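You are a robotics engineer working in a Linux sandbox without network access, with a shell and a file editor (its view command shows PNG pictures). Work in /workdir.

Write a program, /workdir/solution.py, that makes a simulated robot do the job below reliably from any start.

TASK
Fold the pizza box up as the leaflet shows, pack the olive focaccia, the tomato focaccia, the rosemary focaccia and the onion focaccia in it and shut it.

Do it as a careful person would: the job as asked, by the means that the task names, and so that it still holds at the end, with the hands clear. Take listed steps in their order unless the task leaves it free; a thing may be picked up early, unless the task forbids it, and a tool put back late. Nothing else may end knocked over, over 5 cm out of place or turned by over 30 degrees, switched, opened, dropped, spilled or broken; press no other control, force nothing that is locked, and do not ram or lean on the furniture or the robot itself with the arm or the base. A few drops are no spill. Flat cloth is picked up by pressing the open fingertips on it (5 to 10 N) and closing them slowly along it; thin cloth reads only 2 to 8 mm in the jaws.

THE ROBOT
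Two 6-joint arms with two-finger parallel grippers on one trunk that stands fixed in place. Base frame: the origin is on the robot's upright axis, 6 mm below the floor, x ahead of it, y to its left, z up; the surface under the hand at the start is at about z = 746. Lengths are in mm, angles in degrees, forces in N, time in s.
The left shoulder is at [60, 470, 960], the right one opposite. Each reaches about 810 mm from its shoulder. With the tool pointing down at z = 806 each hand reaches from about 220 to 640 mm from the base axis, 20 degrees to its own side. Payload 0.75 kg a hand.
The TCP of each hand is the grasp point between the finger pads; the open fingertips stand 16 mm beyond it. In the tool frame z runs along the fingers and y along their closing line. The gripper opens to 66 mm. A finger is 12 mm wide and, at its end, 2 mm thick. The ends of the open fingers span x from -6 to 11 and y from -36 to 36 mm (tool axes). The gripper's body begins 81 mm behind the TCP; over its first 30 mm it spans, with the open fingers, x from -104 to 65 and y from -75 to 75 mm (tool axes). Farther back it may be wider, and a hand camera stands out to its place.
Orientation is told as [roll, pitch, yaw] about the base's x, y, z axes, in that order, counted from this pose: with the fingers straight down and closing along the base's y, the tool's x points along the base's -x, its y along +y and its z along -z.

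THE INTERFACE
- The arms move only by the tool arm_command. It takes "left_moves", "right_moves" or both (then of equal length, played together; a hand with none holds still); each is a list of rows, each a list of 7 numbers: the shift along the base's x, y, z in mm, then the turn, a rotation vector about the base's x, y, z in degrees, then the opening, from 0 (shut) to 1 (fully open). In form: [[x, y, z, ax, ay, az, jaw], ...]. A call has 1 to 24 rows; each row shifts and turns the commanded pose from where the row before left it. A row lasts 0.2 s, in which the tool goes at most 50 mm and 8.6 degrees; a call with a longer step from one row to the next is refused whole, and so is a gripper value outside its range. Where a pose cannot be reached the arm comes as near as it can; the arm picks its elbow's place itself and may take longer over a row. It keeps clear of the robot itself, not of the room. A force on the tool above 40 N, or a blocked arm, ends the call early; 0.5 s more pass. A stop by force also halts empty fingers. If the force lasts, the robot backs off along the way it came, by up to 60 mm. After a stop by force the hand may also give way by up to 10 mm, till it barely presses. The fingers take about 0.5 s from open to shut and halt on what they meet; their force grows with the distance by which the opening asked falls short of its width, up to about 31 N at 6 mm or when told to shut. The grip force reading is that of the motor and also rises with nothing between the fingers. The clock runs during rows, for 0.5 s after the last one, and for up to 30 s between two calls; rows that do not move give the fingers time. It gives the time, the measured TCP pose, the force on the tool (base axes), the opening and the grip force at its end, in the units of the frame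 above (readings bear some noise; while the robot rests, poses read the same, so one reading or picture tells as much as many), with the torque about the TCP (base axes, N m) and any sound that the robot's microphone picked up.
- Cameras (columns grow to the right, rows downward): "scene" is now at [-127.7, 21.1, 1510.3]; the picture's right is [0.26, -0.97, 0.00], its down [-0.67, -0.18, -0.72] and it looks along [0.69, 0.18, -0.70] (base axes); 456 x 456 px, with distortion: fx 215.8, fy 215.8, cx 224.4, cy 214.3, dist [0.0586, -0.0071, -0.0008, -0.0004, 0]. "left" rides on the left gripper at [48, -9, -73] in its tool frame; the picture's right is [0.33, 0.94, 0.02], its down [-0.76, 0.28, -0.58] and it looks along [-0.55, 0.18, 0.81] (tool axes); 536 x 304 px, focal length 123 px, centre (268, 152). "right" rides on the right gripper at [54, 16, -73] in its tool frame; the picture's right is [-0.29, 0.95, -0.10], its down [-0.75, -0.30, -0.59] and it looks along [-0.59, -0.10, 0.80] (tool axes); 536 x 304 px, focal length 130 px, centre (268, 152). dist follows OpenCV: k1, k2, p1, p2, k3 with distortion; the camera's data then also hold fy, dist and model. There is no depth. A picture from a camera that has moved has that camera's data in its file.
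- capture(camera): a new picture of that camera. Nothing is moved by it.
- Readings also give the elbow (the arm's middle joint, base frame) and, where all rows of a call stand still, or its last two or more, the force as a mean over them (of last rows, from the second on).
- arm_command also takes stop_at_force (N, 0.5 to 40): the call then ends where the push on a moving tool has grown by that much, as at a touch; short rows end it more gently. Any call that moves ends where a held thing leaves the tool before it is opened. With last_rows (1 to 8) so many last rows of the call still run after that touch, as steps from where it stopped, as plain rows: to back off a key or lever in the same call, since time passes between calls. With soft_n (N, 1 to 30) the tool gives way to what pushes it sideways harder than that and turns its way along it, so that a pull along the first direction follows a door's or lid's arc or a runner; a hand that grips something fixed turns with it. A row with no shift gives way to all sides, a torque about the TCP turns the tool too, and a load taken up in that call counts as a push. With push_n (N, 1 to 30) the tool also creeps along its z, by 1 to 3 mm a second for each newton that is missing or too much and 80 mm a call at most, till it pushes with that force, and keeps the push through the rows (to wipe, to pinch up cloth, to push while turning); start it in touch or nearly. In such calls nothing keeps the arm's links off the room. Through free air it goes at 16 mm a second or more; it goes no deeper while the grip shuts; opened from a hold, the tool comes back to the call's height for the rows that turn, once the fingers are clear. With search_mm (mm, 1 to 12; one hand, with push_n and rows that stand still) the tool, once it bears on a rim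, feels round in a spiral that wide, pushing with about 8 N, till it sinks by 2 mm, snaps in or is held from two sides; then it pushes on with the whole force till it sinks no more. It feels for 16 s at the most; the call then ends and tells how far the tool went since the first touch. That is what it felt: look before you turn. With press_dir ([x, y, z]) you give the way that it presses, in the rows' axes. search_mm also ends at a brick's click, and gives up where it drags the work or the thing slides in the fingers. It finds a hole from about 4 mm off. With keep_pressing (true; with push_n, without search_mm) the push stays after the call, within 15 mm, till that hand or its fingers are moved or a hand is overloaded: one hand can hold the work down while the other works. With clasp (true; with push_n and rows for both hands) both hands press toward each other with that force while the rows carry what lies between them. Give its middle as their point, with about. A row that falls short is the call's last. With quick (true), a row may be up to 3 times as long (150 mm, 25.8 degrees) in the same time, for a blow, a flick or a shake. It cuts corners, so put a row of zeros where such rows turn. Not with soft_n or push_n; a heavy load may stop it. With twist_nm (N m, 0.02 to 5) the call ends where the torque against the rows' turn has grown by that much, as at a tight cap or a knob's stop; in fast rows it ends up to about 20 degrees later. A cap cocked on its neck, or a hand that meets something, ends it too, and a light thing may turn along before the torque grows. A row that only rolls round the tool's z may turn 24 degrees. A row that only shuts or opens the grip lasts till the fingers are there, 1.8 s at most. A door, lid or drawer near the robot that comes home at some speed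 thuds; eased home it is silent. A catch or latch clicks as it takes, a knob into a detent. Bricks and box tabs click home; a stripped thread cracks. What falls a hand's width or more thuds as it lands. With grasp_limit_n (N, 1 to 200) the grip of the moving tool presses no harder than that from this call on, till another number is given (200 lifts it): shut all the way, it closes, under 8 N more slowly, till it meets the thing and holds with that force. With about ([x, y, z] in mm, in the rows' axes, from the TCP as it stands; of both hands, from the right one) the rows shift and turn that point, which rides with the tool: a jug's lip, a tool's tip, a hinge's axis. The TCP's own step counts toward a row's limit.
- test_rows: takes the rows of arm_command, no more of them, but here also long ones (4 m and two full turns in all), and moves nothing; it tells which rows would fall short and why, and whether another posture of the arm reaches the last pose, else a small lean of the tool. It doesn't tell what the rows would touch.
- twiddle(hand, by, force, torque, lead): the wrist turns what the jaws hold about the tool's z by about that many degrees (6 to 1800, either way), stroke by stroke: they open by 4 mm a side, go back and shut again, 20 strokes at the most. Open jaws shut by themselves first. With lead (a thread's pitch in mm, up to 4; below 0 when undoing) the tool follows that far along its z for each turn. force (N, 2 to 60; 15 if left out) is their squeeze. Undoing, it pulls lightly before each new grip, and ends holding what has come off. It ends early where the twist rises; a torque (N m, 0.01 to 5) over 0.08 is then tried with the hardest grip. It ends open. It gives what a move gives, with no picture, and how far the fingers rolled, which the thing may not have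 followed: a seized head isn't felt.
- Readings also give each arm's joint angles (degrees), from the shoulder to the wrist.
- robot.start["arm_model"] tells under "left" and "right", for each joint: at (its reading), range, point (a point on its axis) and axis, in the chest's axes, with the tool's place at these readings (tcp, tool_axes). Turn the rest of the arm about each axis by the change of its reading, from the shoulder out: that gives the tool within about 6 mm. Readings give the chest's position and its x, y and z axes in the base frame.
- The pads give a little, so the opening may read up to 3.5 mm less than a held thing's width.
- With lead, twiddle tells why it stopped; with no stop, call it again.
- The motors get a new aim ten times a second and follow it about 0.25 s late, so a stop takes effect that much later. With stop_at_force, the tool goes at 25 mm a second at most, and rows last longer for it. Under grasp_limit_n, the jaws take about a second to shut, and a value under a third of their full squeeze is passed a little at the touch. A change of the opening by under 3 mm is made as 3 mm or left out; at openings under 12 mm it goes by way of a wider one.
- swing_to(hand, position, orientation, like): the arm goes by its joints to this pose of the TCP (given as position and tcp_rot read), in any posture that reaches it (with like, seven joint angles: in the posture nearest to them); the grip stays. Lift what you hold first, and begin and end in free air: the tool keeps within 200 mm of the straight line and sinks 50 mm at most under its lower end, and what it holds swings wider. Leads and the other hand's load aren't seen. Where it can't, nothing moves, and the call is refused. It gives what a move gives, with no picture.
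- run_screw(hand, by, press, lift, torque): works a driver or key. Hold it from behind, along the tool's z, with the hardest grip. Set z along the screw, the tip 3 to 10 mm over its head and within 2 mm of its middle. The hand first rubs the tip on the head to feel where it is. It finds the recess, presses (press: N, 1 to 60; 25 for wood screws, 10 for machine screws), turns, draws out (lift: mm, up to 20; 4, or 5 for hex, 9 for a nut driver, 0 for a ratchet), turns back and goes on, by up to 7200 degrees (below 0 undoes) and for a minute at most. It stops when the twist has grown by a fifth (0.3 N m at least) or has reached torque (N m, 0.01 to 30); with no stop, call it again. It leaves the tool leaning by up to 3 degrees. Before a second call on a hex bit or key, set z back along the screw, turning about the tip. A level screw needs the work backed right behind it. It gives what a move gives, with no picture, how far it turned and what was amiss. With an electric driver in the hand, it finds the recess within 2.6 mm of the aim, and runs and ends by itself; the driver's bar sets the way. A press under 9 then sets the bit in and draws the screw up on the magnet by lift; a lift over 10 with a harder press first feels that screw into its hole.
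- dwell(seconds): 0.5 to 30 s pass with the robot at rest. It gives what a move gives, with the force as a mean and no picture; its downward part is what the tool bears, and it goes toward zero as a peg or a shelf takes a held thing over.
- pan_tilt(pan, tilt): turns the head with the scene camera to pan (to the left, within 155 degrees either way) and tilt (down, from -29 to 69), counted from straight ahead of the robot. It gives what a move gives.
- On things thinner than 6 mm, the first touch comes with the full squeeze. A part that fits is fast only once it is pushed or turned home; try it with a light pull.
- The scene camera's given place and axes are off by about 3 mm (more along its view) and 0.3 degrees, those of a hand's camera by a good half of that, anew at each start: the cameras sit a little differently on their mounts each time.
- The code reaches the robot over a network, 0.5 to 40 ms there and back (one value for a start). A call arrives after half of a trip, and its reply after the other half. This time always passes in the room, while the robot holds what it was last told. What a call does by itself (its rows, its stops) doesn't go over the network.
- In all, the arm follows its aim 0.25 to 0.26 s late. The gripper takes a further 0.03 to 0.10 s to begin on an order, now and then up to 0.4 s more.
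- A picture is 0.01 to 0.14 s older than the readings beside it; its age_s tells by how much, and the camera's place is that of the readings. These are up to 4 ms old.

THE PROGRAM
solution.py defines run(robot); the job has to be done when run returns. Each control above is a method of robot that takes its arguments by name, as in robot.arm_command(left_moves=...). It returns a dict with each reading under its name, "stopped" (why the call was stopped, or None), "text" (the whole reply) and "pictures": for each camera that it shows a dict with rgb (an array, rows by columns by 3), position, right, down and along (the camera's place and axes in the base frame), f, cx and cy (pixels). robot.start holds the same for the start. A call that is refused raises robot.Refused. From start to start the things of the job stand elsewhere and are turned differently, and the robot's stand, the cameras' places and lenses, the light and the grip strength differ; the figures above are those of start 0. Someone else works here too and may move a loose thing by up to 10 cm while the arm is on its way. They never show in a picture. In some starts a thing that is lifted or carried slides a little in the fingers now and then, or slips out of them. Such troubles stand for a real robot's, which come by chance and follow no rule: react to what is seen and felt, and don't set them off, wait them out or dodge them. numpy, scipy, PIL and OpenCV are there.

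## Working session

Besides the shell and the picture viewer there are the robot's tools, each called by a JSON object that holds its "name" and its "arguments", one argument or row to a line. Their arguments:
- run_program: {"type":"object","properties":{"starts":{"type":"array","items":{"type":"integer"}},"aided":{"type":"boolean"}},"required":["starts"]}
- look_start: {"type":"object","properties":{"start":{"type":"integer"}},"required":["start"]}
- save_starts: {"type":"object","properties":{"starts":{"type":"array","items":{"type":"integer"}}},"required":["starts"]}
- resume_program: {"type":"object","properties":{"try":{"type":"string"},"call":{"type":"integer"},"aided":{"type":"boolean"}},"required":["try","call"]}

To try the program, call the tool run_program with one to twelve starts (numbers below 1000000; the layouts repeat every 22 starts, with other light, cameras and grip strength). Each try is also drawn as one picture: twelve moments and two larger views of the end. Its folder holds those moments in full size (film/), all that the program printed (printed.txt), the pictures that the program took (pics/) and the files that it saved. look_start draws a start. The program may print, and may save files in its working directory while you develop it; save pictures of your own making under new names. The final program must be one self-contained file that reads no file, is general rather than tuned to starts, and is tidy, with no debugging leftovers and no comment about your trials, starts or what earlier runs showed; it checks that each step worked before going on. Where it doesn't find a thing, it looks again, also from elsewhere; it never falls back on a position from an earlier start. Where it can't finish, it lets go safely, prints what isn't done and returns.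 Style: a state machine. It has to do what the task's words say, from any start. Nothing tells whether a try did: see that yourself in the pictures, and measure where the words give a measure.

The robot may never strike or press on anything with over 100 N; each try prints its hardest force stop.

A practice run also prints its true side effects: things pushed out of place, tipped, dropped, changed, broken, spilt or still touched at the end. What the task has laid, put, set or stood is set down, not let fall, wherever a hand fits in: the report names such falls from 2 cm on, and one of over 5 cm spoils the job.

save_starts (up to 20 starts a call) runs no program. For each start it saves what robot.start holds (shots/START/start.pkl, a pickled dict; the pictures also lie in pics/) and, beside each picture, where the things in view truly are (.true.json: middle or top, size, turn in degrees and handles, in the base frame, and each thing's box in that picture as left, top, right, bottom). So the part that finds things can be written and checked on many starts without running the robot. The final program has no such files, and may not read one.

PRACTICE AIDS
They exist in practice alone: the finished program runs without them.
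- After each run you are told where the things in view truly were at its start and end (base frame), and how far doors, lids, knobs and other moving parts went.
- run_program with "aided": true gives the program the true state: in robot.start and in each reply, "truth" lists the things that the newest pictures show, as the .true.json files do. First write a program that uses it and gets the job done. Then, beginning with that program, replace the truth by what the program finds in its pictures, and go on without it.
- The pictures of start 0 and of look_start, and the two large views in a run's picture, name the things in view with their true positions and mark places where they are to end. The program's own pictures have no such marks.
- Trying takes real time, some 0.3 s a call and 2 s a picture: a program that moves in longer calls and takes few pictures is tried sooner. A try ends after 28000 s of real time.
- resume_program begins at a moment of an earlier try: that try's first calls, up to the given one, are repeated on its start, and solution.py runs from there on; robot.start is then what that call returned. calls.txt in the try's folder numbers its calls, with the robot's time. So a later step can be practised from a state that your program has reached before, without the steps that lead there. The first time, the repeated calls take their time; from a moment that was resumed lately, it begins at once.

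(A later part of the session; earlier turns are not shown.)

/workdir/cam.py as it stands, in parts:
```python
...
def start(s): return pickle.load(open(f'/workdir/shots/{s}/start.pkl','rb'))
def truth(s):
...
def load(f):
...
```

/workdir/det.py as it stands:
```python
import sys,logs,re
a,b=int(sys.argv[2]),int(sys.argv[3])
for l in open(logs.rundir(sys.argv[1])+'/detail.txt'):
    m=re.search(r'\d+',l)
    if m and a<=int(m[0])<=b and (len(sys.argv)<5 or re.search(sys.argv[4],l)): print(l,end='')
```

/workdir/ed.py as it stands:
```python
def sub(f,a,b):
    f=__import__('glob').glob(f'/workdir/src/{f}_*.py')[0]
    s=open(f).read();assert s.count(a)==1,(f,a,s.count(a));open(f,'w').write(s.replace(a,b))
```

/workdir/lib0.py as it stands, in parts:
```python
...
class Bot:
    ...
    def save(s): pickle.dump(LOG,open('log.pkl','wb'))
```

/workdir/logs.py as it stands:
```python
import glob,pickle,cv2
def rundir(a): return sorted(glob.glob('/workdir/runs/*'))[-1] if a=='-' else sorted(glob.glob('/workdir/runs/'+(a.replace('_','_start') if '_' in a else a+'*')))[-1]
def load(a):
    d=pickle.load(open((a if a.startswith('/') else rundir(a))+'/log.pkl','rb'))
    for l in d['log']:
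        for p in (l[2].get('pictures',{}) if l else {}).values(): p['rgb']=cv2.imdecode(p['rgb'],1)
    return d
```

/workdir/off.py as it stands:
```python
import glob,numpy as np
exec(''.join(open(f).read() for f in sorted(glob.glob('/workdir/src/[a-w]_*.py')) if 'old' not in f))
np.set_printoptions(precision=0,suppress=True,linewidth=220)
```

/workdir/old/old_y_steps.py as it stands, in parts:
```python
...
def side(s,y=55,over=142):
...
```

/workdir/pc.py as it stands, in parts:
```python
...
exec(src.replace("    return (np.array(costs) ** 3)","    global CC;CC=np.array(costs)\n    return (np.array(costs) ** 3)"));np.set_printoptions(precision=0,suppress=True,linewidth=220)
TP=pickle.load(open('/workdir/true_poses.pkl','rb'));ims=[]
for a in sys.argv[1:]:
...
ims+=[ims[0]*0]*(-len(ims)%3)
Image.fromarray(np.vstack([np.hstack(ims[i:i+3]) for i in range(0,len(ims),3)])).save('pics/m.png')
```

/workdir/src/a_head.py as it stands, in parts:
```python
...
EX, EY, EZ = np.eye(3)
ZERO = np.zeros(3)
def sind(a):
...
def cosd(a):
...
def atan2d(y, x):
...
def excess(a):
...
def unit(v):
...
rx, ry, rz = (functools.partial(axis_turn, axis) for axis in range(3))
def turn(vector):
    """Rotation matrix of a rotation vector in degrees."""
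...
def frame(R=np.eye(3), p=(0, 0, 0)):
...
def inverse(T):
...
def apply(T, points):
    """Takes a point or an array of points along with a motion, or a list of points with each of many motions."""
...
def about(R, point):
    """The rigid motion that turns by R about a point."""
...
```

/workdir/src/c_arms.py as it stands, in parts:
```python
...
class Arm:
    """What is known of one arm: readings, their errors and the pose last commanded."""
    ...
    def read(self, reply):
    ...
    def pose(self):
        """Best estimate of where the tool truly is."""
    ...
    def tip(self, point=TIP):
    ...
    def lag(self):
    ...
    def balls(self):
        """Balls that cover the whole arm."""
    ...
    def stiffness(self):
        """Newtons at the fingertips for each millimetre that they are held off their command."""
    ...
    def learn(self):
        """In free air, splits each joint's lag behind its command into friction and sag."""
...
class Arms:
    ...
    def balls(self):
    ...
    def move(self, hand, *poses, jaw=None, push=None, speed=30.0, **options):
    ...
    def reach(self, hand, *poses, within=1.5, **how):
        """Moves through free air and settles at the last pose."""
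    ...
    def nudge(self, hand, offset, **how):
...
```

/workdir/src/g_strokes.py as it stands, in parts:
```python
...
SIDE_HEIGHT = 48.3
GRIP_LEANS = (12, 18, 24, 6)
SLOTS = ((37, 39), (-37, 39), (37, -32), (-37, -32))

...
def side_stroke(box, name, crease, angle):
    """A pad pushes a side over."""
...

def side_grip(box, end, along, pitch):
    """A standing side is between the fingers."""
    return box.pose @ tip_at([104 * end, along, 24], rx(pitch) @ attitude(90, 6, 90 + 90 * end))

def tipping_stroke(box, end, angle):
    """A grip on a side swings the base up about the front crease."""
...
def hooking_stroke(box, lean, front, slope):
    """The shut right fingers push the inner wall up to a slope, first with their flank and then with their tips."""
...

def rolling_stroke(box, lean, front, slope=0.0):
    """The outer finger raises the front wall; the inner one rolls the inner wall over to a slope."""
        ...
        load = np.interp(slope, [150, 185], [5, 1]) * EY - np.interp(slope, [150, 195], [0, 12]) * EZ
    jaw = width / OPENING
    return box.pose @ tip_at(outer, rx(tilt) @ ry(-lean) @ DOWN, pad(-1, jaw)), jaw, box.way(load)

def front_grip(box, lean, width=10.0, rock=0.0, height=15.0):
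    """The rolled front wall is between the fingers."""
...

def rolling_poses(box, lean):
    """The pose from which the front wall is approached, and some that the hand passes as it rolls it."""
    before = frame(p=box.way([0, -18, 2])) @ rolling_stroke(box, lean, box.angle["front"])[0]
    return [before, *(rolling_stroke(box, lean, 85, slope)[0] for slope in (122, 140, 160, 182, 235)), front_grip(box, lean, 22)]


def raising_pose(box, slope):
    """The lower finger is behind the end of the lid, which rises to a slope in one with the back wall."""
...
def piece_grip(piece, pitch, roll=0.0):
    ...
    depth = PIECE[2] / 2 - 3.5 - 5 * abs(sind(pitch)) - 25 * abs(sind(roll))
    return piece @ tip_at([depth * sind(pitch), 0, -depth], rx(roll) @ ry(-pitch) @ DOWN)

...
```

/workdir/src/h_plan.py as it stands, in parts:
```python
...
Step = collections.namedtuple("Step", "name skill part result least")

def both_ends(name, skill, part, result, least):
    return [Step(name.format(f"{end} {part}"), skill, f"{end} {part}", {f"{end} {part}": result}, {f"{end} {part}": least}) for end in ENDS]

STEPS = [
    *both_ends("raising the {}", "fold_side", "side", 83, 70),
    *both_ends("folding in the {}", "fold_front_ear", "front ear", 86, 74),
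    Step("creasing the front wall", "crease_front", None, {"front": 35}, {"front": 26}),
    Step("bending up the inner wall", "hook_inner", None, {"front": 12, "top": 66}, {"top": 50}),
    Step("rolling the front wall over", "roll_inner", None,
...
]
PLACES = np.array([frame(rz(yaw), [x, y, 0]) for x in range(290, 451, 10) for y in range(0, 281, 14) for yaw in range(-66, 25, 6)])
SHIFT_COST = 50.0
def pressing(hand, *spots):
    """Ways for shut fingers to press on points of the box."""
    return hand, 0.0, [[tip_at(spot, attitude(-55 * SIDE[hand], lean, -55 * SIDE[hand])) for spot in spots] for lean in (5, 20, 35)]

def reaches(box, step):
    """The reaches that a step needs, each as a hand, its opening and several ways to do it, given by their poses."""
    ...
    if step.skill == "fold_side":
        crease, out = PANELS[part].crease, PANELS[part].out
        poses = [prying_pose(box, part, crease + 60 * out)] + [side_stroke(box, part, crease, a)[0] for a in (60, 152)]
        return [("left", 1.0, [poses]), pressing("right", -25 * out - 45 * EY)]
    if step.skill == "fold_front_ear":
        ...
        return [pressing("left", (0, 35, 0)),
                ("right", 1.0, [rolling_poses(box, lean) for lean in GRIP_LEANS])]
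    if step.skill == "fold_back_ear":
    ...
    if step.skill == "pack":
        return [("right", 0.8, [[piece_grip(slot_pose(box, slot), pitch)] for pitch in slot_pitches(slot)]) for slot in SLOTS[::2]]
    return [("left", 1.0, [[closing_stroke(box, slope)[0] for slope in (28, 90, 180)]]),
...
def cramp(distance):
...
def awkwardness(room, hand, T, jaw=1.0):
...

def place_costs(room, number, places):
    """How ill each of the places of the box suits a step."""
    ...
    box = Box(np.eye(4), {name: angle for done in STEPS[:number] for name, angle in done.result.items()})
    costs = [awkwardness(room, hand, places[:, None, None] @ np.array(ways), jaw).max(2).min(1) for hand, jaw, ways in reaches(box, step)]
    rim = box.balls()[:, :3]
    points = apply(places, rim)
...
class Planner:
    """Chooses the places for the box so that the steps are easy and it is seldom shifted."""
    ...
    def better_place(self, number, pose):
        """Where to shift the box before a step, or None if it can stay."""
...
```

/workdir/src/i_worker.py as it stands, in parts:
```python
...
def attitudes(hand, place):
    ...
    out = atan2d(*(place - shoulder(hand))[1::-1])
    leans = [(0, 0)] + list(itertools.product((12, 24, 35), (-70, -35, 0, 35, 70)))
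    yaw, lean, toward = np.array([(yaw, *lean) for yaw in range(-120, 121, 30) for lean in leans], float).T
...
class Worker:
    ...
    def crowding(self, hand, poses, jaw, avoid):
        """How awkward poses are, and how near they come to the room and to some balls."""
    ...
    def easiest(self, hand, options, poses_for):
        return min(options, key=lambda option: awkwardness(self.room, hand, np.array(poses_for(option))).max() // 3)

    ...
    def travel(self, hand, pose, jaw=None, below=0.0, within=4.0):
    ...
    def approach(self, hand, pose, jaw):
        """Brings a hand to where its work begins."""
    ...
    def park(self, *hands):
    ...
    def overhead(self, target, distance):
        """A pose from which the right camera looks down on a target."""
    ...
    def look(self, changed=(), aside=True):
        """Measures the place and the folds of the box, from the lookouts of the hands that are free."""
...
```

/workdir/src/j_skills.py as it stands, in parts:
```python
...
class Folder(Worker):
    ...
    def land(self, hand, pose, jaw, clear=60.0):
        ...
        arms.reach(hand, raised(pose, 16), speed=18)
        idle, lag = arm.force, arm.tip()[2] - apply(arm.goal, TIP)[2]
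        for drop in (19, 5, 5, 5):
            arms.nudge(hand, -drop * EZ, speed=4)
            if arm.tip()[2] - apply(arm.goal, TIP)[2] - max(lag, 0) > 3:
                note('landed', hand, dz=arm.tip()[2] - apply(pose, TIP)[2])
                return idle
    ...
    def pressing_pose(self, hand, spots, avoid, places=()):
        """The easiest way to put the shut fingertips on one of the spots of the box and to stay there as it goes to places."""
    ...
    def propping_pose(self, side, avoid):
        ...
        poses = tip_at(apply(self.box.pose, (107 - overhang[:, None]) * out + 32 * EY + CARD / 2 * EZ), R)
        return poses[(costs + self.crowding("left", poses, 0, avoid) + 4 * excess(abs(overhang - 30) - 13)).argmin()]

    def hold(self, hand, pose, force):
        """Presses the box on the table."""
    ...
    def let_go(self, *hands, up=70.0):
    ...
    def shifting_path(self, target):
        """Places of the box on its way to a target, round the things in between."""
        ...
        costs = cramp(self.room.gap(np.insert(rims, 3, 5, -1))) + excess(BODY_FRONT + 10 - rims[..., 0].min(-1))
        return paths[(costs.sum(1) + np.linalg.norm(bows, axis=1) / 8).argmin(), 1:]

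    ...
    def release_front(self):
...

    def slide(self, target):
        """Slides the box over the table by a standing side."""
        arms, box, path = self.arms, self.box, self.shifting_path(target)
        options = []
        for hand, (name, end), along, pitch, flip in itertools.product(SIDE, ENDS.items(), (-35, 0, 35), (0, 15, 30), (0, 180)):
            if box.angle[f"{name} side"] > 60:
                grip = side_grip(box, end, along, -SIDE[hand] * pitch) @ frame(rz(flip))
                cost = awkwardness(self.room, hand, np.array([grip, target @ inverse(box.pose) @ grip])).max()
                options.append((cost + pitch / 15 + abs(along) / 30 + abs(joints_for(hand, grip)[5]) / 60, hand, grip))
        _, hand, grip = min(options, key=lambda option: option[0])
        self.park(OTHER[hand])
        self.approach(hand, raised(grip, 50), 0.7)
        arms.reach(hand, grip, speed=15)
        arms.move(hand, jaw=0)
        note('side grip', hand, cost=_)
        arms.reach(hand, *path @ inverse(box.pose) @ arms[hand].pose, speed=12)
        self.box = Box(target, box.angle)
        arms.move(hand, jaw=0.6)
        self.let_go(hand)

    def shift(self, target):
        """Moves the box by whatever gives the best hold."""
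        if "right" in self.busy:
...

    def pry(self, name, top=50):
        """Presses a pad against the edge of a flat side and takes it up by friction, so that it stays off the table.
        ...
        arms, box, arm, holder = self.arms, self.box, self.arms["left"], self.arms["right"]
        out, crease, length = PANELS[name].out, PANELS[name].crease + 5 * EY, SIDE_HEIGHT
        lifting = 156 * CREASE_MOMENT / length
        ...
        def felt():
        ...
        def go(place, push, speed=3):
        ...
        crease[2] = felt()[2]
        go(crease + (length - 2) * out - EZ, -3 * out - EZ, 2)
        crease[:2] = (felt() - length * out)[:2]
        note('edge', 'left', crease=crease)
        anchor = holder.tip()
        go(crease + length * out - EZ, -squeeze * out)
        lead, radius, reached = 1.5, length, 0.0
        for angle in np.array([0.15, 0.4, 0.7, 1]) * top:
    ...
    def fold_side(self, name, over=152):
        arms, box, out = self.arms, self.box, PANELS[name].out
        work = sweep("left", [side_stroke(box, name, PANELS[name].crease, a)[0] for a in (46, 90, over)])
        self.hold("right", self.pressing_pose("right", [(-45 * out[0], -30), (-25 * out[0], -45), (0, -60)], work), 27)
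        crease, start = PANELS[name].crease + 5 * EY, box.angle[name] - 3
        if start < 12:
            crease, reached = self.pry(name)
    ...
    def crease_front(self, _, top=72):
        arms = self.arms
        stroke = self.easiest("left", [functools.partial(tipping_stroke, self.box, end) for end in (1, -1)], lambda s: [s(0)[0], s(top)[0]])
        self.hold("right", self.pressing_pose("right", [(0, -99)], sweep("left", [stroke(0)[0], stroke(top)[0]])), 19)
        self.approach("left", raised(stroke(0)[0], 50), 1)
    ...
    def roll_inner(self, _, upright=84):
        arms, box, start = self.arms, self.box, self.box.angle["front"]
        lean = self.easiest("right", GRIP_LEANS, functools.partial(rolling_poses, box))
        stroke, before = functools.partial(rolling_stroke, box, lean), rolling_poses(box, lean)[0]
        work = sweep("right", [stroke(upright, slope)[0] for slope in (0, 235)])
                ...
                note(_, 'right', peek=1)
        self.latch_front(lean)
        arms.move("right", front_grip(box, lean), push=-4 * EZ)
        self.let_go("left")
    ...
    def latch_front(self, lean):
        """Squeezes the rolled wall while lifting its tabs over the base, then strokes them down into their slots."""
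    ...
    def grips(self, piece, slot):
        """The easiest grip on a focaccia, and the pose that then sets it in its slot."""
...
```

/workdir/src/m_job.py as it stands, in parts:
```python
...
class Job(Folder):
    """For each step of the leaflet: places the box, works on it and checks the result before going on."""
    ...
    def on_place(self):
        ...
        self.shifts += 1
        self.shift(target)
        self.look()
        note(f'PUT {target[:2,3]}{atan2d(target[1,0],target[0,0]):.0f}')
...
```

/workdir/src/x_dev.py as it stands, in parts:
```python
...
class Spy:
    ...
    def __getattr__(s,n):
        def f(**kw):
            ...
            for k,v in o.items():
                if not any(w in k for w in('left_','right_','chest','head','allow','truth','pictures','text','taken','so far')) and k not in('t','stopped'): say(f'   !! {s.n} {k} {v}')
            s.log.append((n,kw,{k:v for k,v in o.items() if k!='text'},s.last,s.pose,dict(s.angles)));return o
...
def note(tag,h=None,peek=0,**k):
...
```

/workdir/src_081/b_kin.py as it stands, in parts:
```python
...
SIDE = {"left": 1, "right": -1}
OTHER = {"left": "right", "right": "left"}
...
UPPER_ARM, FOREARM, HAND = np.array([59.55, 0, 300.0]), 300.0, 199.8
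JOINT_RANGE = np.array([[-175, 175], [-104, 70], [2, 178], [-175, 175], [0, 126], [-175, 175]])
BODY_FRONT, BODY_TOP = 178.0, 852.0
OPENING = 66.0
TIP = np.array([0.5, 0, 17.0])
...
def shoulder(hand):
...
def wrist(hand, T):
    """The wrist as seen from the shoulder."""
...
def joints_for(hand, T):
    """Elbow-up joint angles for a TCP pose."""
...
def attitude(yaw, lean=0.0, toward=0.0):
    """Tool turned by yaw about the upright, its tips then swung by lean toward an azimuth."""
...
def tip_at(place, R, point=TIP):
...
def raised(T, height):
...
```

```bash
cd /workdir && cat > t.py <<'E'
from cam import *
exec(open('off.py').read())
TP=pickle.load(open('/workdir/true_poses.pkl','rb'));ims=[]
for s in (6,8,9,10,11,12,13,14,16,17,18,19,21,20,0):
    st=start(s);c,y=TP[s];b=Box(frame(rz(np.degrees(y)),c));sh=Shot('scene',st['pictures']['scene'],None,c[2])
    R=Room(sh,b,np.vstack([Arm(h,st).balls() for h in SIDE]))
    im=np.dstack([sh.from_above(sh.rgb[...,j],R.level) for j in range(3)]).astype('uint8').copy()
    for m,col in((R.table,(0,255,0)),(R.board,(255,0,0)),(R.ramp>0,(0,0,255))): cv2.drawContours(im,cv2.findContours(np.uint8(m),0,1)[0],-1,col,1)
    im=im[:,20:][::-1,::-1].copy();cv2.putText(im,str(s),(150,192),0,.6,(255,255,0),2);ims.append(im)
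Image.fromarray(np.vstack([np.hstack(ims[i:i+5]) for i in range(0,len(ims),5)])).save('pics/m.png')
E
python3 t.py
```

```text
(no output)
```

View /workdir/pics/m.png

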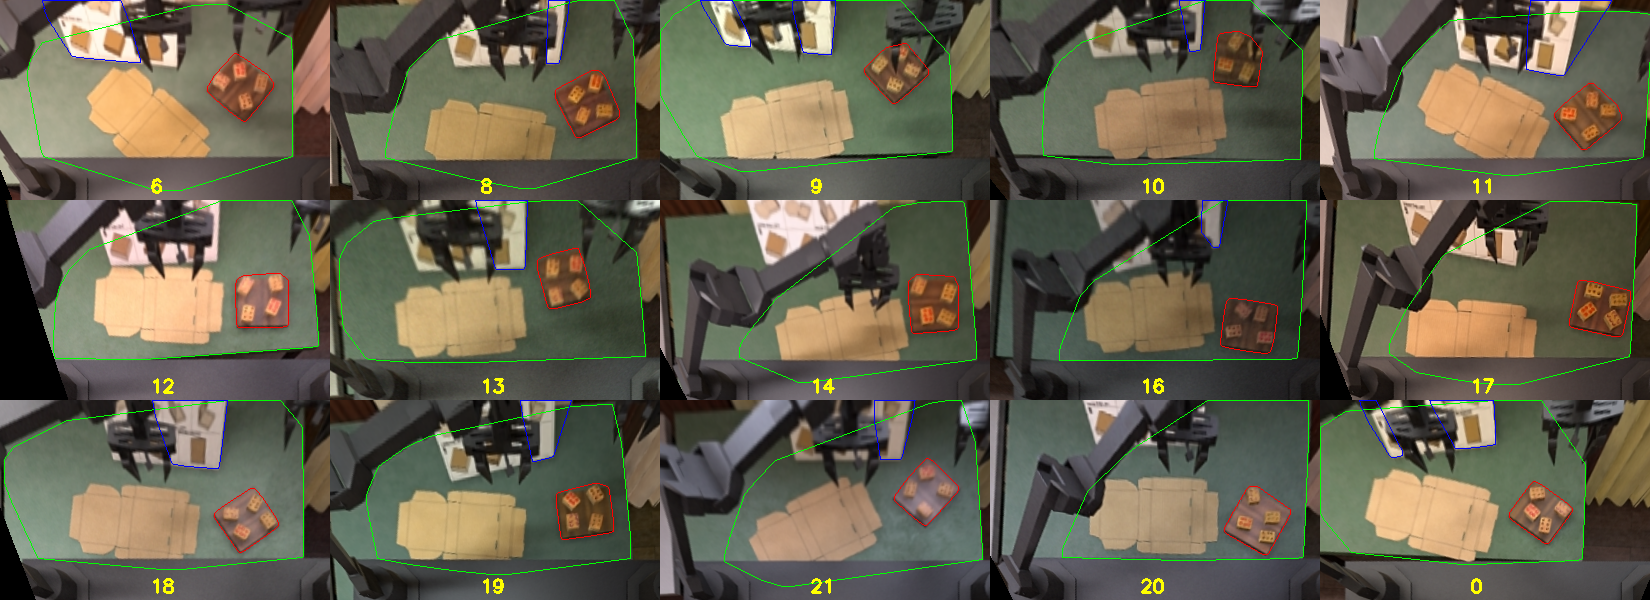

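```bash
cd /workdir && cat > mkrooms.py <<'E'
from cam import *
exec(open('off.py').read())
import logs
TP=pickle.load(open('/workdir/true_poses.pkl','rb'));out={}
RUN={0:'081_0',1:'081_1',2:'081_2',3:'082_25',4:'081_4',5:'082_27',7:'082_29',15:'082_37'}
E={6:(72,57,178,66),8:(123,67,233,63),9:(62,44,172,55),10:(97,57,212,50),11:(140,57,244,75),12:(112,62,220,63),13:(87,71,196,68),14:(100,62,205,66),16:(123,72,228,46),17:(98,50,207,66),18:(112,60,220,68),19:(118,80,223,58),21:(135,62,241,58),20:(100,45,205,25)}
for s in range(22):
    c,y=TP[s];b=Box(frame(rz(np.degrees(y)),c))
    if s in RUN:
        d=logs.load(RUN[s]);n=min(d['shots']);sh=Shot('scene',d['log'][n-1][2]['pictures']['scene'],None,c[2]);R=Room(sh,b,d['shots'][n]['robot'])
    else:
        st=start(s);sh=Shot('scene',st['pictures']['scene'],None,c[2]);R=Room(sh,b,np.vstack([Arm(h,st).balls() for h in SIDE]))
        P=np.array([[60+4*(199-v),-620+4*(349-u),0] for u,v in np.reshape(E[s],(2,2))]);P=np.vstack([P,(P+unit((P-sh.pose[:3,3])*[1,1,0])*400)[::-1]])
        R.leaflet=cv2.fillPoly(np.zeros(R.table.shape,'uint8'),[np.int32((P[:,:2]-GRID[0,0,:2])/4)[:,::-1].copy()],1)>0
        R.table=convex(R.table|R.leaflet);R.inland=CELL*(distance_transform_edt(R.table)-distance_transform_edt(~R.table))
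        R.ramp*=0;inward=unit((sh.pose[:3,3]-GRID)*[1,1,0])
        for depth in np.arange(0,170,CELL): R.ramp[R.leaflet[cell_of(GRID+depth*inward)]]=12+1.55*depth
    R.pieces=[frame(rz(t['yaw']),t['centre']) for n,t in truth(s).items() if n.endswith('focaccia') and 'goal' not in n]
    out[s]=(b.pose,{k:v for k,v in R.__dict__.items() if k!='distance'},np.dstack([sh.from_above(sh.rgb[...,j],R.level) for j in range(3)]).astype('uint8'))
pickle.dump(out,open('rooms.pkl','wb'))
E
python3 mkrooms.py; python3 - <<'E'
from ed import sub
# landing
sub('j','''        idle, lag = arm.force, arm.tip()[2] - apply(arm.goal, TIP)[2]
        for drop in (19, 5, 5, 5):
            arms.nudge(hand, -drop * EZ, speed=4)
            if arm.tip()[2] - apply(arm.goal, TIP)[2] - max(lag, 0) > 3:
''','''        idle, lag, depth = arm.force, min(0, arm.lag()[2]), np.clip(8 / arm.stiffness()[2, 2], 1.8, 3)
        for drop in [16 + depth] + 5 * [depth + 1]:
            arms.nudge(hand, -drop * EZ, speed=4)
            if lag - arm.lag()[2] > depth:
''')
# pry
sub('j','out, crease, length = PANELS[name].out, PANELS[name].crease + 5 * EY, SIDE_HEIGHT','out, crease, length = PANELS[name].out, PANELS[name].crease + PRYING_SPOT, SIDE_HEIGHT')
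sub('j','''        go(crease + (length - 2) * out - EZ, -3 * out - EZ, 2)
        crease[:2] = (felt() - length * out)[:2]
        note('edge', 'left', crease=crease)
        anchor = holder.tip()
        go(crease + length * out - EZ, -squeeze * out)
''','''        for before, height in ((12, 5), (9, 2.6), (6.5, 1.4), (4, 1), (1, 1), (-3, 0.8)):
            go(crease + (length + before) * out + height * EZ, ZERO, 2)
            note(f'glide {(felt()-crease)@out-length:.1f} {felt()[2]-crease[2]:.1f}', 'left')
            if 3 < before < 10:
                arm.learn()
        anchor = holder.tip()
        go(crease + min(length + 1, (felt() - crease) @ out) * out, -squeeze * out - EZ)
        crease[:2] = (felt() - length * out)[:2]
        note(f'edge {felt()[2]-crease[2]:.1f}', 'left', crease=crease)
''')
sub('j','''        work = sweep("left", [side_stroke(box, name, PANELS[name].crease, a)[0] for a in (46, 90, over)])
        self.hold("right", self.pressing_pose("right", [(-45 * out[0], -30), (-25 * out[0], -45), (0, -60)], work), 27)
        crease, start = PANELS[name].crease + 5 * EY, box.angle[name] - 3
''','''        crease, start = PANELS[name].crease + PRYING_SPOT, box.angle[name] - 3
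        work = np.vstack([sweep("left", [side_stroke(box, name, crease, a)[0] for a in (46, 90, over)]),
                          [[*apply(box.pose, 90 * out + [0, y, 20]), 10] for y in (-90, -125)]])
        self.hold("right", self.pressing_pose("right", [(-45 * out[0], -96), (-22 * out[0], -104), (0, -112)], work), 27)
''')
sub('g','GRIP_LEANS =','PRYING_SPOT = -45 * EY\nGRIP_LEANS =')
sub('g','SLOTS = ((37, 39), (-37, 39), (37, -32), (-37, -32))','SLOTS = ((36, 36), (-38, 36), (36, -32), (-38, -32))')
sub('g','return piece @ tip_at([depth * sind(pitch), 0, -depth]','return piece @ tip_at([0, 0, -depth]')
sub('g','''    jaw = width / OPENING
    return box.pose @ tip_at(outer''','''    jaw, lean = width / OPENING, np.interp(tilt, [0, 25], [lean, min(lean, 9)])
    return box.pose @ tip_at(outer''')
sub('g','''def side_grip(box, end, along, pitch):
    """A standing side is between the fingers."""
    return box.pose @ tip_at([104 * end, along, 24], rx(pitch) @ attitude(90, 6, 90 + 90 * end))''','''def side_grip(box, end, along, pitch, lean):
    """A standing side is between the fingers."""
    return box.pose @ tip_at([(102 + lean / 3) * end, along, 24], rx(pitch) @ attitude(90, lean, 90 + 90 * end))''')
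sub('i','(12, 24, 35), (-70','(12, 24, 35, 44), (-70')
s=open('src/j_skills.py').read()
a=s.index('    def slide(');b=s.index('    def pry(')
s=s[:a]+'''    def slide(self, target):
        """Slides the box over the table by a standing side."""
        self.release_front()
        arms, box = self.arms, self.box
        moves, options = self.shifting_path(target) @ inverse(box.pose), []
        ends = [end for name, end in ENDS.items() if box.angle[f"{name} side"] > 60]
        for hand, end, along, pitch, lean, flip in itertools.product(SIDE, ends, (-35, 0, 35), (0, 15, 30), (6, -6), (0, 180)):
            grip = side_grip(box, end, along, -SIDE[hand] * pitch, lean) @ frame(rz(flip))
            cost = awkwardness(self.room, hand, np.array([grip, *moves @ grip]), 0.7).max() + cramp(gap(hull(hand, grip)[14:], box.balls()))
            options.append((cost + pitch / 15 + abs(along) / 30 - lean / 3 + abs(joints_for(hand, grip)[5]) / 60, hand, grip))
        _, hand, grip = min(options, key=lambda option: option[0])
        self.park(OTHER[hand])
        self.approach(hand, raised(grip, 50), 0.7)
        arms.reach(hand, grip, speed=15)
        arms.move(hand, jaw=0)
        note('side grip', hand, cost=_)
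        arms.reach(hand, *moves @ arms[hand].pose, speed=12)
        self.box = Box(target, box.angle)
        arms.move(hand, jaw=0.6)
        self.let_go(hand)

'''+s[b:]
open('src/j_skills.py','w').write(s)
sub('j','return paths[(costs.sum(1) + np.linalg.norm(bows, axis=1) / 8)','return paths[(costs.max(1) + np.linalg.norm(bows, axis=1) / 5)')
sub('m','''        self.shift(target)
''','''        (self.slide if self.number else self.drag)(target)
''')
# planner
sub('h','''def both_ends(name, skill, part, result, least):
    return [Step(name.format(f"{end} {part}"), skill, f"{end} {part}", {f"{end} {part}": result}, {f"{end} {part}": least}) for end in ENDS]''','''def both_ends(name, skill, kind, result, least):
    return [Step(name.format(part), skill, part, {part: result}, {part: least}) for part in (f"{end} {kind}" for end in ENDS)]''')
sub('h','"front ear", 86, 74),','"front ear", 86, 74)[::-1],')
sub('h','for yaw in range(-66, 25, 6)','for yaw in range(-48, 25, 6)')
sub('h','''    return hand, 0.0, [[tip_at(spot, attitude(-55 * SIDE[hand], lean, -55 * SIDE[hand])) for spot in spots] for lean in (5, 20, 35)]''','''    ways = [attitude(-out * SIDE[hand], lean, -out * SIDE[hand]) for lean, out in ((5, 55), (22, 55), (35, 55), (44, 55), (35, 95), (44, 95))]
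    return hand, 0.0, [[tip_at(spot, R) for spot in spots] for R in ways]''')
sub('h','''        crease, out = PANELS[part].crease, PANELS[part].out
''','''        crease, out = PANELS[part].crease + PRYING_SPOT, PANELS[part].out
''')
sub('h','pressing("right", -25 * out - 45 * EY)','pressing("right", -22 * out - 104 * EY)')
sub('h','''    costs = [awkwardness(room, hand, places[:, None, None] @ np.array(ways), jaw).max(2).min(1) for hand, jaw, ways in reaches(box, step)]
''','''    ends, costs = [1, -1] if number > 1 else [1], []
    sliding = "left", 0.7, [[side_grip(box, end, 35, pitch, -6)] for end in ends for pitch in (0, -30)]
    for hand, jaw, ways in reaches(box, step) + [sliding]:
        poses = places[:, None, None] @ np.array(ways)
        fouling = lid_cramp(places[:, None], poses[:, :, -1]) if step.skill == "crease_front" and not costs else 0
        costs.append((awkwardness(room, hand, poses, jaw).max(2) + fouling).min(1))
''')
sub('h','''def place_costs(''','''def lid_cramp(place, T):
    """How near the lid comes to the left forearm when that hand, at pose T, has tipped up the box at a place."""
    edge = [(x, 322 - excess(abs(x) - 80), 0) for x in np.linspace(-135, 135, 11)]
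    lid = apply(place @ about(rx(72), PANELS["front"].crease), edge)
    return cramp(np.linalg.norm(hull("left", T)[..., -6:, None, :3] - lid[..., None, :, :], axis=-1).min((-1, -2)) - 40)


def place_costs(''')
sub('j','''        stroke = self.easiest("left", [functools.partial(tipping_stroke, self.box, end) for end in (1, -1)], lambda s: [s(0)[0], s(top)[0]])
''','''        poses = np.array([[tipping_stroke(self.box, end, angle)[0] for angle in (0, top)] for end in (1, -1)])
        costs = awkwardness(self.room, "left", poses).max(1) + lid_cramp(self.box.pose, poses[:, 1])
        stroke = functools.partial(tipping_stroke, self.box, 1 if costs[0] < costs[1] + 3 else -1)
''')
E
cat > t.py <<'E'
exec(open('off.py').read())
for x,y,a in ((296,243,1),(412,176,4),(420,80,-10),(400,230,0),(350,170,-42),(330,170,0)):
    b=Box(frame(rz(a),[x,y,747]));o=[]
    for end in(1,-1):
        for t in (50,60,66,72):
            T=tipping_stroke(b,end,t)[0];lid=apply(b.pose@about(rx(t),PANELS['front'].crease),RIM[RIM[:,1]>150])
            o.append(gap(hull('left',T)[-6:],np.c_[lid,0*lid[:,0]]))
        o+=[-lid_cramp(b.pose,T),999]
    print(x,y,a,np.array(o))
E
python3 t.py
```

```text
296 243 1 [ 118.   58.   23.   -7. -118.  999.  133.  100.   80.   61.   -0.  999.]
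412 176 4 [ 14.  -5.   4.  13.  -0. 999. 126.  91.  70.  50.  -0. 999.]
420 80 -10 [-13. -12. -18.  -3.  -0. 999. 126.  92.  73.  54.  -0. 999.]
400 230 0 [ 78.  14. -14.  -3.  -0. 999. 139. 105.  86.  67.  -0. 999.]
350 170 -42 [149. 106.  77.  47.  -0. 999. 161. 136. 121. 105.  -0. 999.]
330 170 0 [ 72.   3. -25. -20.  -9. 999. 127.  92.  72.  51.  -0. 999.]
```

```bash
cd /workdir && python3 - <<'E'
s=open('src/h_plan.py').read()
a=s.index('    edge = [(x, 322');b=s.index('def place_costs(')
s=s[:a]+'''    elbow, end = np.moveaxis(hull("left", T)[..., [-6, -7], :3], -2, 0)
    x, y, z = np.moveaxis((np.linspace(elbow, end, 20, axis=-2) - apply(place, [PANELS["front"].crease])) @ place[..., :3, :3], -1, 0)
    x, radius = np.abs(x), np.hypot(y, z)
    return cramp(np.max([x - 135, radius - 404, (x + radius - 480) / 1.41, z * cosd(72) - y * sind(72)], 0).min(-1))


'''+s[b:]
open('src/h_plan.py','w').write(s)
E
cat > t.py <<'E'
exec(open('off.py').read())
cramp=lambda d:d
for x,y,a in ((296,243,1),(412,176,4),(420,80,-10),(426,79,-10),(400,230,0),(350,170,-42),(330,170,0)):
    b=Box(frame(rz(a),[x,y,747]))
    print(x,y,a,np.array([lid_cramp(b.pose,tipping_stroke(b,end,t)[0]) for end in(1,-1) for t in (50,72)]))
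E
python3 t.py; python3 det.py 081_2 208 235 ' grip'; python3 det.py 081_1 221 249 ' grip'
cat > sim.py <<'E'
"""kinematic dry run of the whole job: sim.py [-v] layouts"""
import pickle,sys,time
exec(open('/workdir/off.py').read())
ROOMS=pickle.load(open('/workdir/rooms.pkl','rb'));from cam import start
def note(*a,**k): pass
class Rob:
    Refused=ZeroDivisionError
class FA(Arms):
    def play(s,plans,**o):
        n=max(map(len,plans.values()));H={}
        for h in SIDE:
            a=s.arm[h];p=plans.get(h,[(a.goal,a.jaw,a.push)]);p=p+p[-1:]*(n-len(p));T=np.array([x[0] for x in p]);H[h]=hull(h,T,p[-1][1])
            if h in plans:
                q=joints_for(h,T);w=np.linalg.norm(wrist(h,T),axis=1);x,y,z,r=np.moveaxis(H[h][:,:-6],-1,0);sx,sy,sz=shoulder(h)
                body=(np.minimum(np.maximum(x-BODY_FRONT,z-BODY_TOP),np.maximum(np.hypot(x-sx,y-sy)-68,z-sz-55))-r).min()
                m=np.minimum(q-JOINT_RANGE[:,0],JOINT_RANGE[:,1]-q).min(0);k=h[0].upper()
                s.rec(k+f'q{m.argmin()+1}',m.min(),5);s.rec(k+'far',602-w.max(),14);s.rec(k+'near',w.min()-145,15);s.rec(k+'body',body,8);s.rec(k+'room',s.J.room.gap(H[h][:,14:] if s.J.number==13 else H[h]).min(),6)
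                s.rec(k+'jump',-np.abs(np.diff([a.q,*q],axis=0)).max(),-28);s.rec(k+'box',gap(H[h][:,14:],s.J.box.balls()).min() if s.J.number not in(4,9,12,14) and not s.shifting or not s.J.busy else 99,0)
                a.goal,a.jaw,a.push=p[-1];a.q=a.aim=a.ordered=a.q_before=q[-1];a.width=max(a.jaw*66,40 if s.J.number==13 else 8)
        s.rec('arms',min(gap(a,b) for a,b in zip(*H.values())),3);s.sounds=['click']
    def rec(s,k,v,lim):
        if v<min(lim,s.bad.get(k,(999,))[0]):
            f=sys._getframe();w=[]
            while f: w+=[f.f_code.co_name];f=f.f_back
            s.bad[k]=(v,[x for x in w if x not in('rec','play','move','reach','nudge','follow')][0])
    def wait(s,t): pass
    def settle(s,*a,**k): pass
    def bear(s,*a): pass
Arm.learn=lambda s:None
class FJ(Job):
    def land(s,hand,pose,jaw,clear=60.):
        s.approach(hand,raised(pose,clear),jaw);s.arms.move(hand,raised(pose,-3));s.arms.move(hand,pose);return ZERO
    def pry(s,name):
        s.arms['left'].force=s.box.way(20*PANELS[name].out)+20*EZ;r=Job.pry(s,name);s.arms['left'].force=ZERO;return r
    def shoot(s,c): pass
    def confirm(s,*a): pass
    def measure(s,*a,**k): return True
    def pack(s,_):
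        s.release_front()
        for P,slot in zip(s.room.pieces,SLOTS):
            g,d=s.grips(P,slot);s.travel('right',s.overhead(s.room.board_centre(),230));s.travel('right',raised(g,85));s.arms.move('right',g,raised(g,70));s.travel('right',raised(d,70),.6,below=12);s.arms.move('right',d,raised(d,70));s.travel('right',s.overhead(s.box.pose[:3,3],200))
def fmt(A):
    t=' '.join(f'{k}{v:.0f}:{w}' for k,(v,w) in A.bad.items());A.bad={};return f'<{t}>' if t else ''
def one(s):
    rng=np.random.default_rng(s);r=Rob();r.start=start(s%22);J=FJ(r);A=J.arms=FA(r);A.J=J;A.bad={};A.shifting=0
    P,d,_=ROOMS[s%22];J.box=Box(P);J.room=Room.__new__(Room);J.room.__dict__.update(d);J.room.furnish(J.room.pieces);J.planner=Planner(J.room);J.park(*SIDE);J.look();A.bad={};o=f'{s}:'
    for J.number,st in enumerate(STEPS):
        T=J.planner.better_place(J.number,J.box.pose)
        if T is not None:
            A.shifting=1;(J.slide if J.number else J.drag)(T);A.shifting=0;J.box.pose=T@frame(rz(rng.normal()*1.5),[*rng.normal(size=2)*3,0]);J.look()
            o+=f' ({T[0,3]:.0f},{T[1,3]:.0f},{atan2d(T[1,0],T[0,0]):.0f})'+fmt(A)
        o+=f' {(50*place_costs(J.room,J.number,raised(J.box.pose,-J.box.pose[2,3])[None])[0])**(1/3):.0f}'
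        getattr(J,st.skill)(st.part);J.box=J.box.folded(st.result)
        J.box.pose=J.box.pose@{4:frame(rz(2),[4,6,0]),5:frame(rz(-1),[-6,18,0])}.get(J.number,np.eye(4));J.look();t=fmt(A);o+=f'[{J.number}]'*bool(t)+t
    return o
if __name__=='__main__':
    import multiprocessing as mp
    for o in mp.Pool(2).imap(one,list(map(int,sys.argv[1:])) or range(22)): print(o,flush=True)
E
export OMP_NUM_THREADS=1; time python3 sim.py
```

```text
296 243 1 [ 9. 22. 34. 69.]
412 176 4 [-38. -56.  35.  61.]
420 80 -10 [-59. -35.  37.  62.]
426 79 -10 [-57. -36.  37.  61.]
400 230 0 [-10. -34.  40.  76.]
350 170 -42 [ 45.  77.  64. 123.]
330 170 0 [-10. -39.  33.  60.]
#219 grip l[-102 57 23] off[2 2 -1] F[1 -1 -0] w2 [421 85]y-10 ns=83
#233 grip l[-103 55 26] off[1 0 2] F[2 -1 -1] w2 [413 178]y5 ns=82
0: 12 (420,224,-12) 9 (370,238,24) 6[2]<Rq53:fold_ear> (340,196,-36) 9[3]<Rroom5:fold_ear> (400,224,-6) 6 2[5]<Rq6-4:hook_inner Rjump-355:hook_inner Rbox-2:hook_inner arms0:hook_inner> (320,168,12) 16[6]<Rroom6:roll_inner> (370,126,-6) 10 10 10 11[10]<Lbox-7:flatten_wing> 10[11]<Lbox-3:twist_rim> 10 (320,112,-48) 18[13]<Rfar2:travel Rq20:pack> (390,196,-6) 3
1: 4 (420,182,6) 3 4 (320,196,-18) 8 11 (370,98,-6) 2[5]<arms1:hook_inner> 11[6]<Rjump-43:roll_inner> 8 8 (330,42,-6) 2 3[10]<Lbox-7:flatten_wing> 9[11]<Lbox-3:twist_rim> 2 3 (380,56,0) 1
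2: (300,168,0) 0 (420,84,-6) 5 5 5 5 (390,14,0) 0[5]<arms1:hook_inner> 1 1 1 3 2[10]<Lbox-7:flatten_wing> 1[11]<Lbox-3:twist_rim> (380,0,0) 1 3 1
3: (300,168,0) 5 (410,196,6) 9 6 (330,28,-30) 14[3]<Lbox-8:land> (390,196,0) 8 2[5]<arms1:hook_inner> (360,98,-12) 7[6]<Rq53:roll_inner Rjump-94:roll_inner> 4 4 (330,42,-6) 2 2[10]<Lbox-7:flatten_wing> 5[11]<Lbox-3:twist_rim> 2 3 (380,98,0) 1
4: (350,238,0) 1 (420,84,0) 2 1[2]<Lbox-12:land> 1[3]<Lbox-1:land> 12 1[5]<arms1:hook_inner> 9 7 7 7 7[10]<Lbox-7:flatten_wing> (410,14,-18) 5[11]<Lbox-3:twist_rim> 6 6 9[14]<Rroom6:shut_lid Rbody8:shut_lid>
5: (300,168,0)<Rq24:drag Rbody7:drag> 8 (420,168,0) 2 2 (360,168,-18) 5 5 (370,112,-6) 2[5]<arms1:hook_inner> (370,112,-6) 8[6]<Rjump-37:roll_inner> 7 7 (320,70,-12) 6 9[10]<Lbox-7:flatten_wing> 6[11]<Lbox-3:twist_rim> 6 6 (380,126,0) 1
6: (300,168,0) 2 (420,154,0) 0 0[2]<Lbox-5:land> (370,112,-12) 4 4 (370,84,-6) 2[5]<arms1:hook_inner> 4[6]<Rjump-36:roll_inner> 3 4 3 5[10]<Lbox-7:flatten_wing> 3[11]<Lbox-3:twist_rim> 3 (360,14,12) 9 9
7: 2 (430,196,0) 3 4[2]<Rq51:fold_ear Rjump-56:fold_ear> (340,182,-24) 6 6 (310,140,0) 0[5]<arms1:hook_inner> (310,140,0) 9[6]<Rjump-35:roll_inner> (390,98,0) 3 6 3 3[10]<Lbox-7:flatten_wing> 3[11]<Lbox-3:twist_rim> 3 (310,84,-6) 9[13]<Rbody8:pack> (380,182,0) 11
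8: (300,168,0) 3 (420,84,0) 8 0 1[3]<Lbox-1:land> 10 1[5]<arms1:hook_inner> 10 7 7 7 (380,0,0) 14[10]<Lroom4:twist_rim Lbox-7:flatten_wing> 1[11]<Lbox-3:twist_rim> 1 4 1
9: 6 (420,126,0) 2 2 (380,84,-6) 5[3]<Lbox-0:land> 6 1[5]<arms1:hook_inner> 7 5 5 5 (380,0,0) 1[10]<Lbox-7:flatten_wing> 2[11]<Lbox-3:twist_rim> 1 3 1
10: (300,168,0) 1 (430,112,-6) 2 2 5 3 (390,14,0) 1[5]<arms1:hook_inner> 0 0 9 3 (380,0,0) 1[10]<Lbox-7:flatten_wing> 1[11]<Lbox-3:twist_rim> 1 2 1
11: (300,168,0) 0 (420,84,-6) 3 2[2]<Lbox-5:land> 3 7 8[5]<Rroom4:hook_inner arms1:hook_inner> (390,84,0) 2 1 5 1 (380,0,0) 5[10]<Lbox-7:flatten_wing> 1[11]<Lbox-3:twist_rim> 1 3 1[14]<Rroom4:shut_lid>
12: (310,238,0) 0 (420,84,-6) 2 2[2]<Lbox-12:land> 4 10 7[5]<Rroom6:hook_inner arms1:hook_inner> (390,84,0) 1 1 1 1 (380,0,0) 1[10]<Lbox-7:flatten_wing> 3[11]<Lbox-3:twist_rim> 1 4 1
13: (300,168,0) 12 (430,140,6) 2 2 (380,126,-6) 7 7 (390,84,0) 1[5]<arms1:hook_inner> 5 3 8 (370,28,0) 2 11[10]<Lbox-7:flatten_wing> 3[11]<Lbox-3:twist_rim> 0 7 8
14: (300,168,0) 1 (420,112,-6) 19 (390,98,0) 0[2]<Lbox-14:land> 1[3]<Lbox-1:land> 6 1[5]<arms1:hook_inner> (390,14,0) 1 1 1 (380,14,0) 8 0[10]<Lbox-7:flatten_wing> 0[11]<Lbox-3:twist_rim> 0 7 5
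15: (300,168,0) 1 (410,238,-6) 23 (390,98,0) 12[2]<Lbox-14:land> (390,98,0) 13[3]<Lbox-1:land> (390,98,0) 8 (370,84,-6) 2[5]<arms1:hook_inner> 6[6]<Rjump-30:roll_inner> 4 10 (340,70,0) 1 3[10]<Lbox-7:flatten_wing> (380,0,0) 1[11]<Lbox-3:twist_rim> 1 3 (380,98,0) 2[14]<Rroom4:shut_lid>
16: (310,182,0) 1 (420,112,0) 1 (390,98,0) 1[2]<Lbox-13:land> 1[3]<Lbox-1:land> 8 1[5]<arms1:hook_inner> (390,84,0) 1 1 1 1 (330,0,-6) 2[10]<Lbox-7:flatten_wing> 2[11]<Lbox-3:twist_rim> 2 2 (380,98,0) 1[14]<Rroom4:shut_lid>
17: (300,168,0) 1 (420,84,-6) 13 3[2]<Lbox-5:land> 3 5 2[5]<arms1:hook_inner> (390,0,0) 1 1 1 9 2[10]<Lbox-7:flatten_wing> 1[11]<Lbox-3:twist_rim> 1 4 5
18: (300,168,0) 1 (420,126,-6) 3 3 10 3 (420,98,18) 4[5]<arms1:hook_inner> 9 (370,28,-6) 1 (370,28,-6) 3 2 5[10]<Lbox-7:flatten_wing> 2[11]<Lbox-3:twist_rim> 2 6 (380,182,0) 1
19: 6 (420,182,6) 2 (400,98,6) 2[2]<Lbox-8:land> 3 12 8[5]<Rroom4:hook_inner arms1:hook_inner> 8 7 8 7 7[10]<Lbox-7:flatten_wing> (380,0,0) 1[11]<Lbox-3:twist_rim> 1 3 5
20: (310,182,0) 0 (420,84,-6) 2 2 4 8 2[5]<arms1:hook_inner> (390,56,0) 1 1 1 1 2[10]<Lbox-7:flatten_wing> 1[11]<Lbox-3:twist_rim> 1 (390,0,-6) 4 5
21: (300,168,0) 1 (420,112,-6) 2 2[2]<Lbox-12:land> 3 4 (390,14,0) 1[5]<Rbox-2:hook_inner arms0:hook_inner> 1 1 2 4 2[10]<Lbox-7:flatten_wing> 1[11]<Lbox-3:twist_rim> 1 9 1
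real	3m45.642s
user	6m21.208s
sys	0m55.123s
```

```bash
cd /workdir && cat > t.py <<'E'
exec(open('off.py').read())
for x,y,a in ((320,168,12),(360,98,-12),(365,116,-7),(310,140,0),(385,30,0),(415,115,18),(420,105,-5)):
    b=Box(frame(rz(a),[x,y,747]),{'front':12});o=''
    for lean in (-10,-4,3,9):
        T=np.array([rolling_stroke(b,lean,f)[0] for f in (12,40,60,84)]+[rolling_stroke(b,lean,84,s)[0] for s in range(122,240,6)]);q=joints_for('right',T)
        o+=f' | {q[:,4].min():.0f} {abs(q[:,3]).max():.0f} {np.linalg.norm(wrist("right",T),axis=1).max():.0f}'
    print(x,y,a,o)
print([round(atan2d(T[1,2],-T[2,2])) for T in [rolling_stroke(Box(np.eye(4)),0,84,s)[0] for s in range(122,240,10)]])
b=Box(frame(rz(-4),[404,230,747]))
for lean in GRIP_LEANS: print(lean,joints_for('right',np.array([drawn_back(hooking_stroke(b,lean,35,32)[0],55),hooking_stroke(b,lean,10,135)[0],raised(hooking_stroke(b,lean,35,32)[0],120)]))[:,3:].ravel())
E
python3 t.py
```

```text
320 168 12  | 51 88 634 | 43 95 619 | 33 106 603 | 25 118 589
360 98 -12  | 29 123 565 | 21 135 557 | 12 151 549 | 4 164 543
365 116 -7  | 35 112 588 | 27 124 578 | 17 138 568 | 9 152 560
310 140 0  | 37 109 589 | 29 120 578 | 19 134 567 | 11 148 558
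385 30 0  | 46 95 540 | 37 104 526 | 28 116 509 | 19 127 496
415 115 18  | 72 72 652 | 62 77 633 | 51 84 612 | 42 91 593
420 105 -5  | 42 99 613 | 34 109 601 | 25 122 588 | 16 135 577
[68, 60, 52, 44, 35, 27, 19, 15, 12, 10, 8, 6]
12 [ 79.  11. -11.  37.  14.  34.  29.  21.  41.]
18 [126.   4. -56.   7.   8.  65.  11.  15.  60.]
24 [-138.    8. -150.  -55.    8.  128.  -23.   12.   95.]
6 [69. 20. -3. 45. 22. 25. 38. 29. 31.]
```

```bash
cd /workdir && grep -n "lean = width" src/g_strokes.py; python3 - <<'E'
from ed import sub
sub('g','def rolling_stroke(box, lean, front','def rolling_stroke(box, leans, front')
sub('g','np.interp(tilt, [0, 25], [lean, min(lean, 9)])','np.interp(tilt, [0, 25], leans)')
s=open('src/g_strokes.py').read();a=s.index('def rolling_poses');b=s.index('def raising_pose')
s=s[:a]+s[a:b].replace('front_grip(box, lean, 22)','front_grip(box, LL, 22)').replace('lean','leans').replace('LL','leans[0]')+s[b:];open('src/g_strokes.py','w').write(s)
sub('g','GRIP_LEANS = (12, 18, 24, 6)','GRIP_LEANS = (12, 18, 24, 6, 0)\nROLL_LEANS = ((12, 10), (12, 3), (24, 17), (24, 10), (24, 3), (12, -4))')
sub('g','tip_at([0, 0, -depth]','tip_at([-pitch / 4, 0, -depth]')
sub('h','[rolling_poses(box, lean) for lean in GRIP_LEANS]','[rolling_poses(box, leans) for leans in ROLL_LEANS]')
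sub('h','for slot in SLOTS[::2]]','for slot in SLOTS]')
sub('h','0).min(-1))\n','0).min(-1) - 18)\n')
sub('b','[0, 126]','[3, 126]')
sub('h','''def lid_cramp(''','''def effort(room, hand, T, jaw=1.0):
    """How awkward it is to pass through a row of poses without a joint running out of turn."""
    return awkwardness(room, hand, T, jaw).max(-1) + excess(np.ptp(joints_for(hand, T), axis=-2).max(-1) - 215) / 2


def lid_cramp(''')
sub('h','(awkwardness(room, hand, poses, jaw).max(2) + fouling)','(effort(room, hand, poses, jaw) + fouling)')
sub('i','awkwardness(self.room, hand, np.array(poses_for(option))).max() // 3','effort(self.room, hand, np.array(poses_for(option))) // 3')
sub('j','awkwardness(self.room, hand, np.array([grip, *moves @ grip]), 0.7).max()','effort(self.room, hand, np.array([grip, *moves @ grip]), 0.7)')
sub('j','awkwardness(self.room, "left", poses).max(1)','effort(self.room, "left", poses)')
sub('j','''        lean = self.easiest("right", GRIP_LEANS, functools.partial(rolling_poses, box))
        stroke, before = functools.partial(rolling_stroke, box, lean), rolling_poses(box, lean)[0]''','''        leans = self.easiest("right", ROLL_LEANS, functools.partial(rolling_poses, box))
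        stroke, before = functools.partial(rolling_stroke, box, leans), rolling_poses(box, leans)[0]''')
sub('j','''        self.latch_front(lean)
        arms.move("right", front_grip(box, lean), push''','''        self.latch_front(leans[0])
        arms.move("right", front_grip(box, leans[0]), push''')
sub('j','''        return poses[(costs + self.crowding("left", poses, 0, avoid) + 4 * excess(abs(overhang - 30) - 13)).argmin()]''','''        costs += 4 * excess(abs(overhang - 30) - 13) + cramp(gap(hull("left", poses)[:, 14:], self.box.balls()))
        return poses[(costs + self.crowding("left", poses, 0, avoid)).argmin()]''')
E
sed -i "s/s.rec('arms',min(gap(a,b) for a,b in zip(\*H.values())),3)/s.rec('arms',min(gap(a,b) for a,b in zip(*H.values())),-1 if s.J.number==5 else 3)/; s/not in(4,9,12,14)/not in(4,9,10,11,12,14)/; s/,-28);/,-35);/" sim.py; export OMP_NUM_THREADS=1; time python3 sim.py 0 22 1 3 5 7 15 37
```

```text
93:    jaw, lean = width / OPENING, np.interp(tilt, [0, 25], [lean, min(lean, 9)])
0: 12 (420,224,-12) 9 (380,238,24) 6[2]<Rq5-0:fold_ear> (340,196,-36) 11[3]<Rroom5:fold_ear> (400,224,-6) 6 2 (310,154,6) 42[6]<Rq5-1:roll_inner Rjump-104:roll_inner> 8[7]<Rbody3:hold_front> (370,126,-6) 10 10 11 10 10 (310,112,0) 30[13]<Rfar7:travel Rq23:pack> (390,196,-6) 3
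22: 12 (420,224,-12) 16 (380,238,24) 6[2]<Rq5-0:fold_ear> (340,196,-36) 11[3]<Rroom5:fold_ear> (400,224,-6) 4 4 (310,154,6) 19[6]<Rroom4:roll_inner> (370,126,-6) 11 11 (340,126,-6) 10 10 10 10 (310,112,0) 37[13]<Rfar10:travel Rq25:pack> (390,196,-6) 5
1: 4 (420,168,6) 5 4 (320,126,0) 1 (390,154,0) 1 1[5]<Rq54:hook_inner Rbox-2:hook_inner> (370,98,-6) 5[6]<Rjump-35:roll_inner> 3 3 (330,42,-6) 2 8[10]<Lroom4:flatten_wing> 4 2 2 (380,56,0) 1
3: (300,168,0) 5 (420,196,6) 6 7 (330,28,-30) 14 (390,196,0) 12 2 (350,98,-12) 5[6]<Rjump-35:roll_inner> 4 4 (330,42,-6) 2 2 5 2 2 (380,98,0) 1
5: (300,168,0)<Rq24:drag Rq52:drag Rbody7:drag> 8 (420,168,0) 2 2 (360,168,-18) 5 5 (370,112,-6) 2 (370,112,-6) 8[6]<Rjump-43:roll_inner> 7 7 (320,84,-12) 4 8 4 4 8 (380,126,0) 1
7: 2 (410,196,6) 8 6 (340,182,-24) 6 6 (310,140,0) 4 (310,140,0) 11[6]<Rjump-41:roll_inner> (390,98,0) 3 6 3 3 3 (310,84,0) 1 14 (380,182,0) 11
15: (300,168,0) 1 (410,238,-6) 23 (390,98,0) 12 (390,98,0) 13 (390,98,0) 8 (370,84,-6) 2 6 4 10 (340,70,0) 1 3 (380,0,0) 1 1 2 (380,98,0) 2[14]<Rroom4:shut_lid>
37: (300,168,0) 1 (410,238,-6) 21 (390,98,0) 23 7 7 4 (370,84,-6) 2 2 (370,84,-6) 9 (340,70,0) 1 2 (380,0,0) 4 1 2 (380,98,0) 0[14]<Rroom4:shut_lid>
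real	1m29.206s
user	2m29.308s
sys	0m23.905s
```

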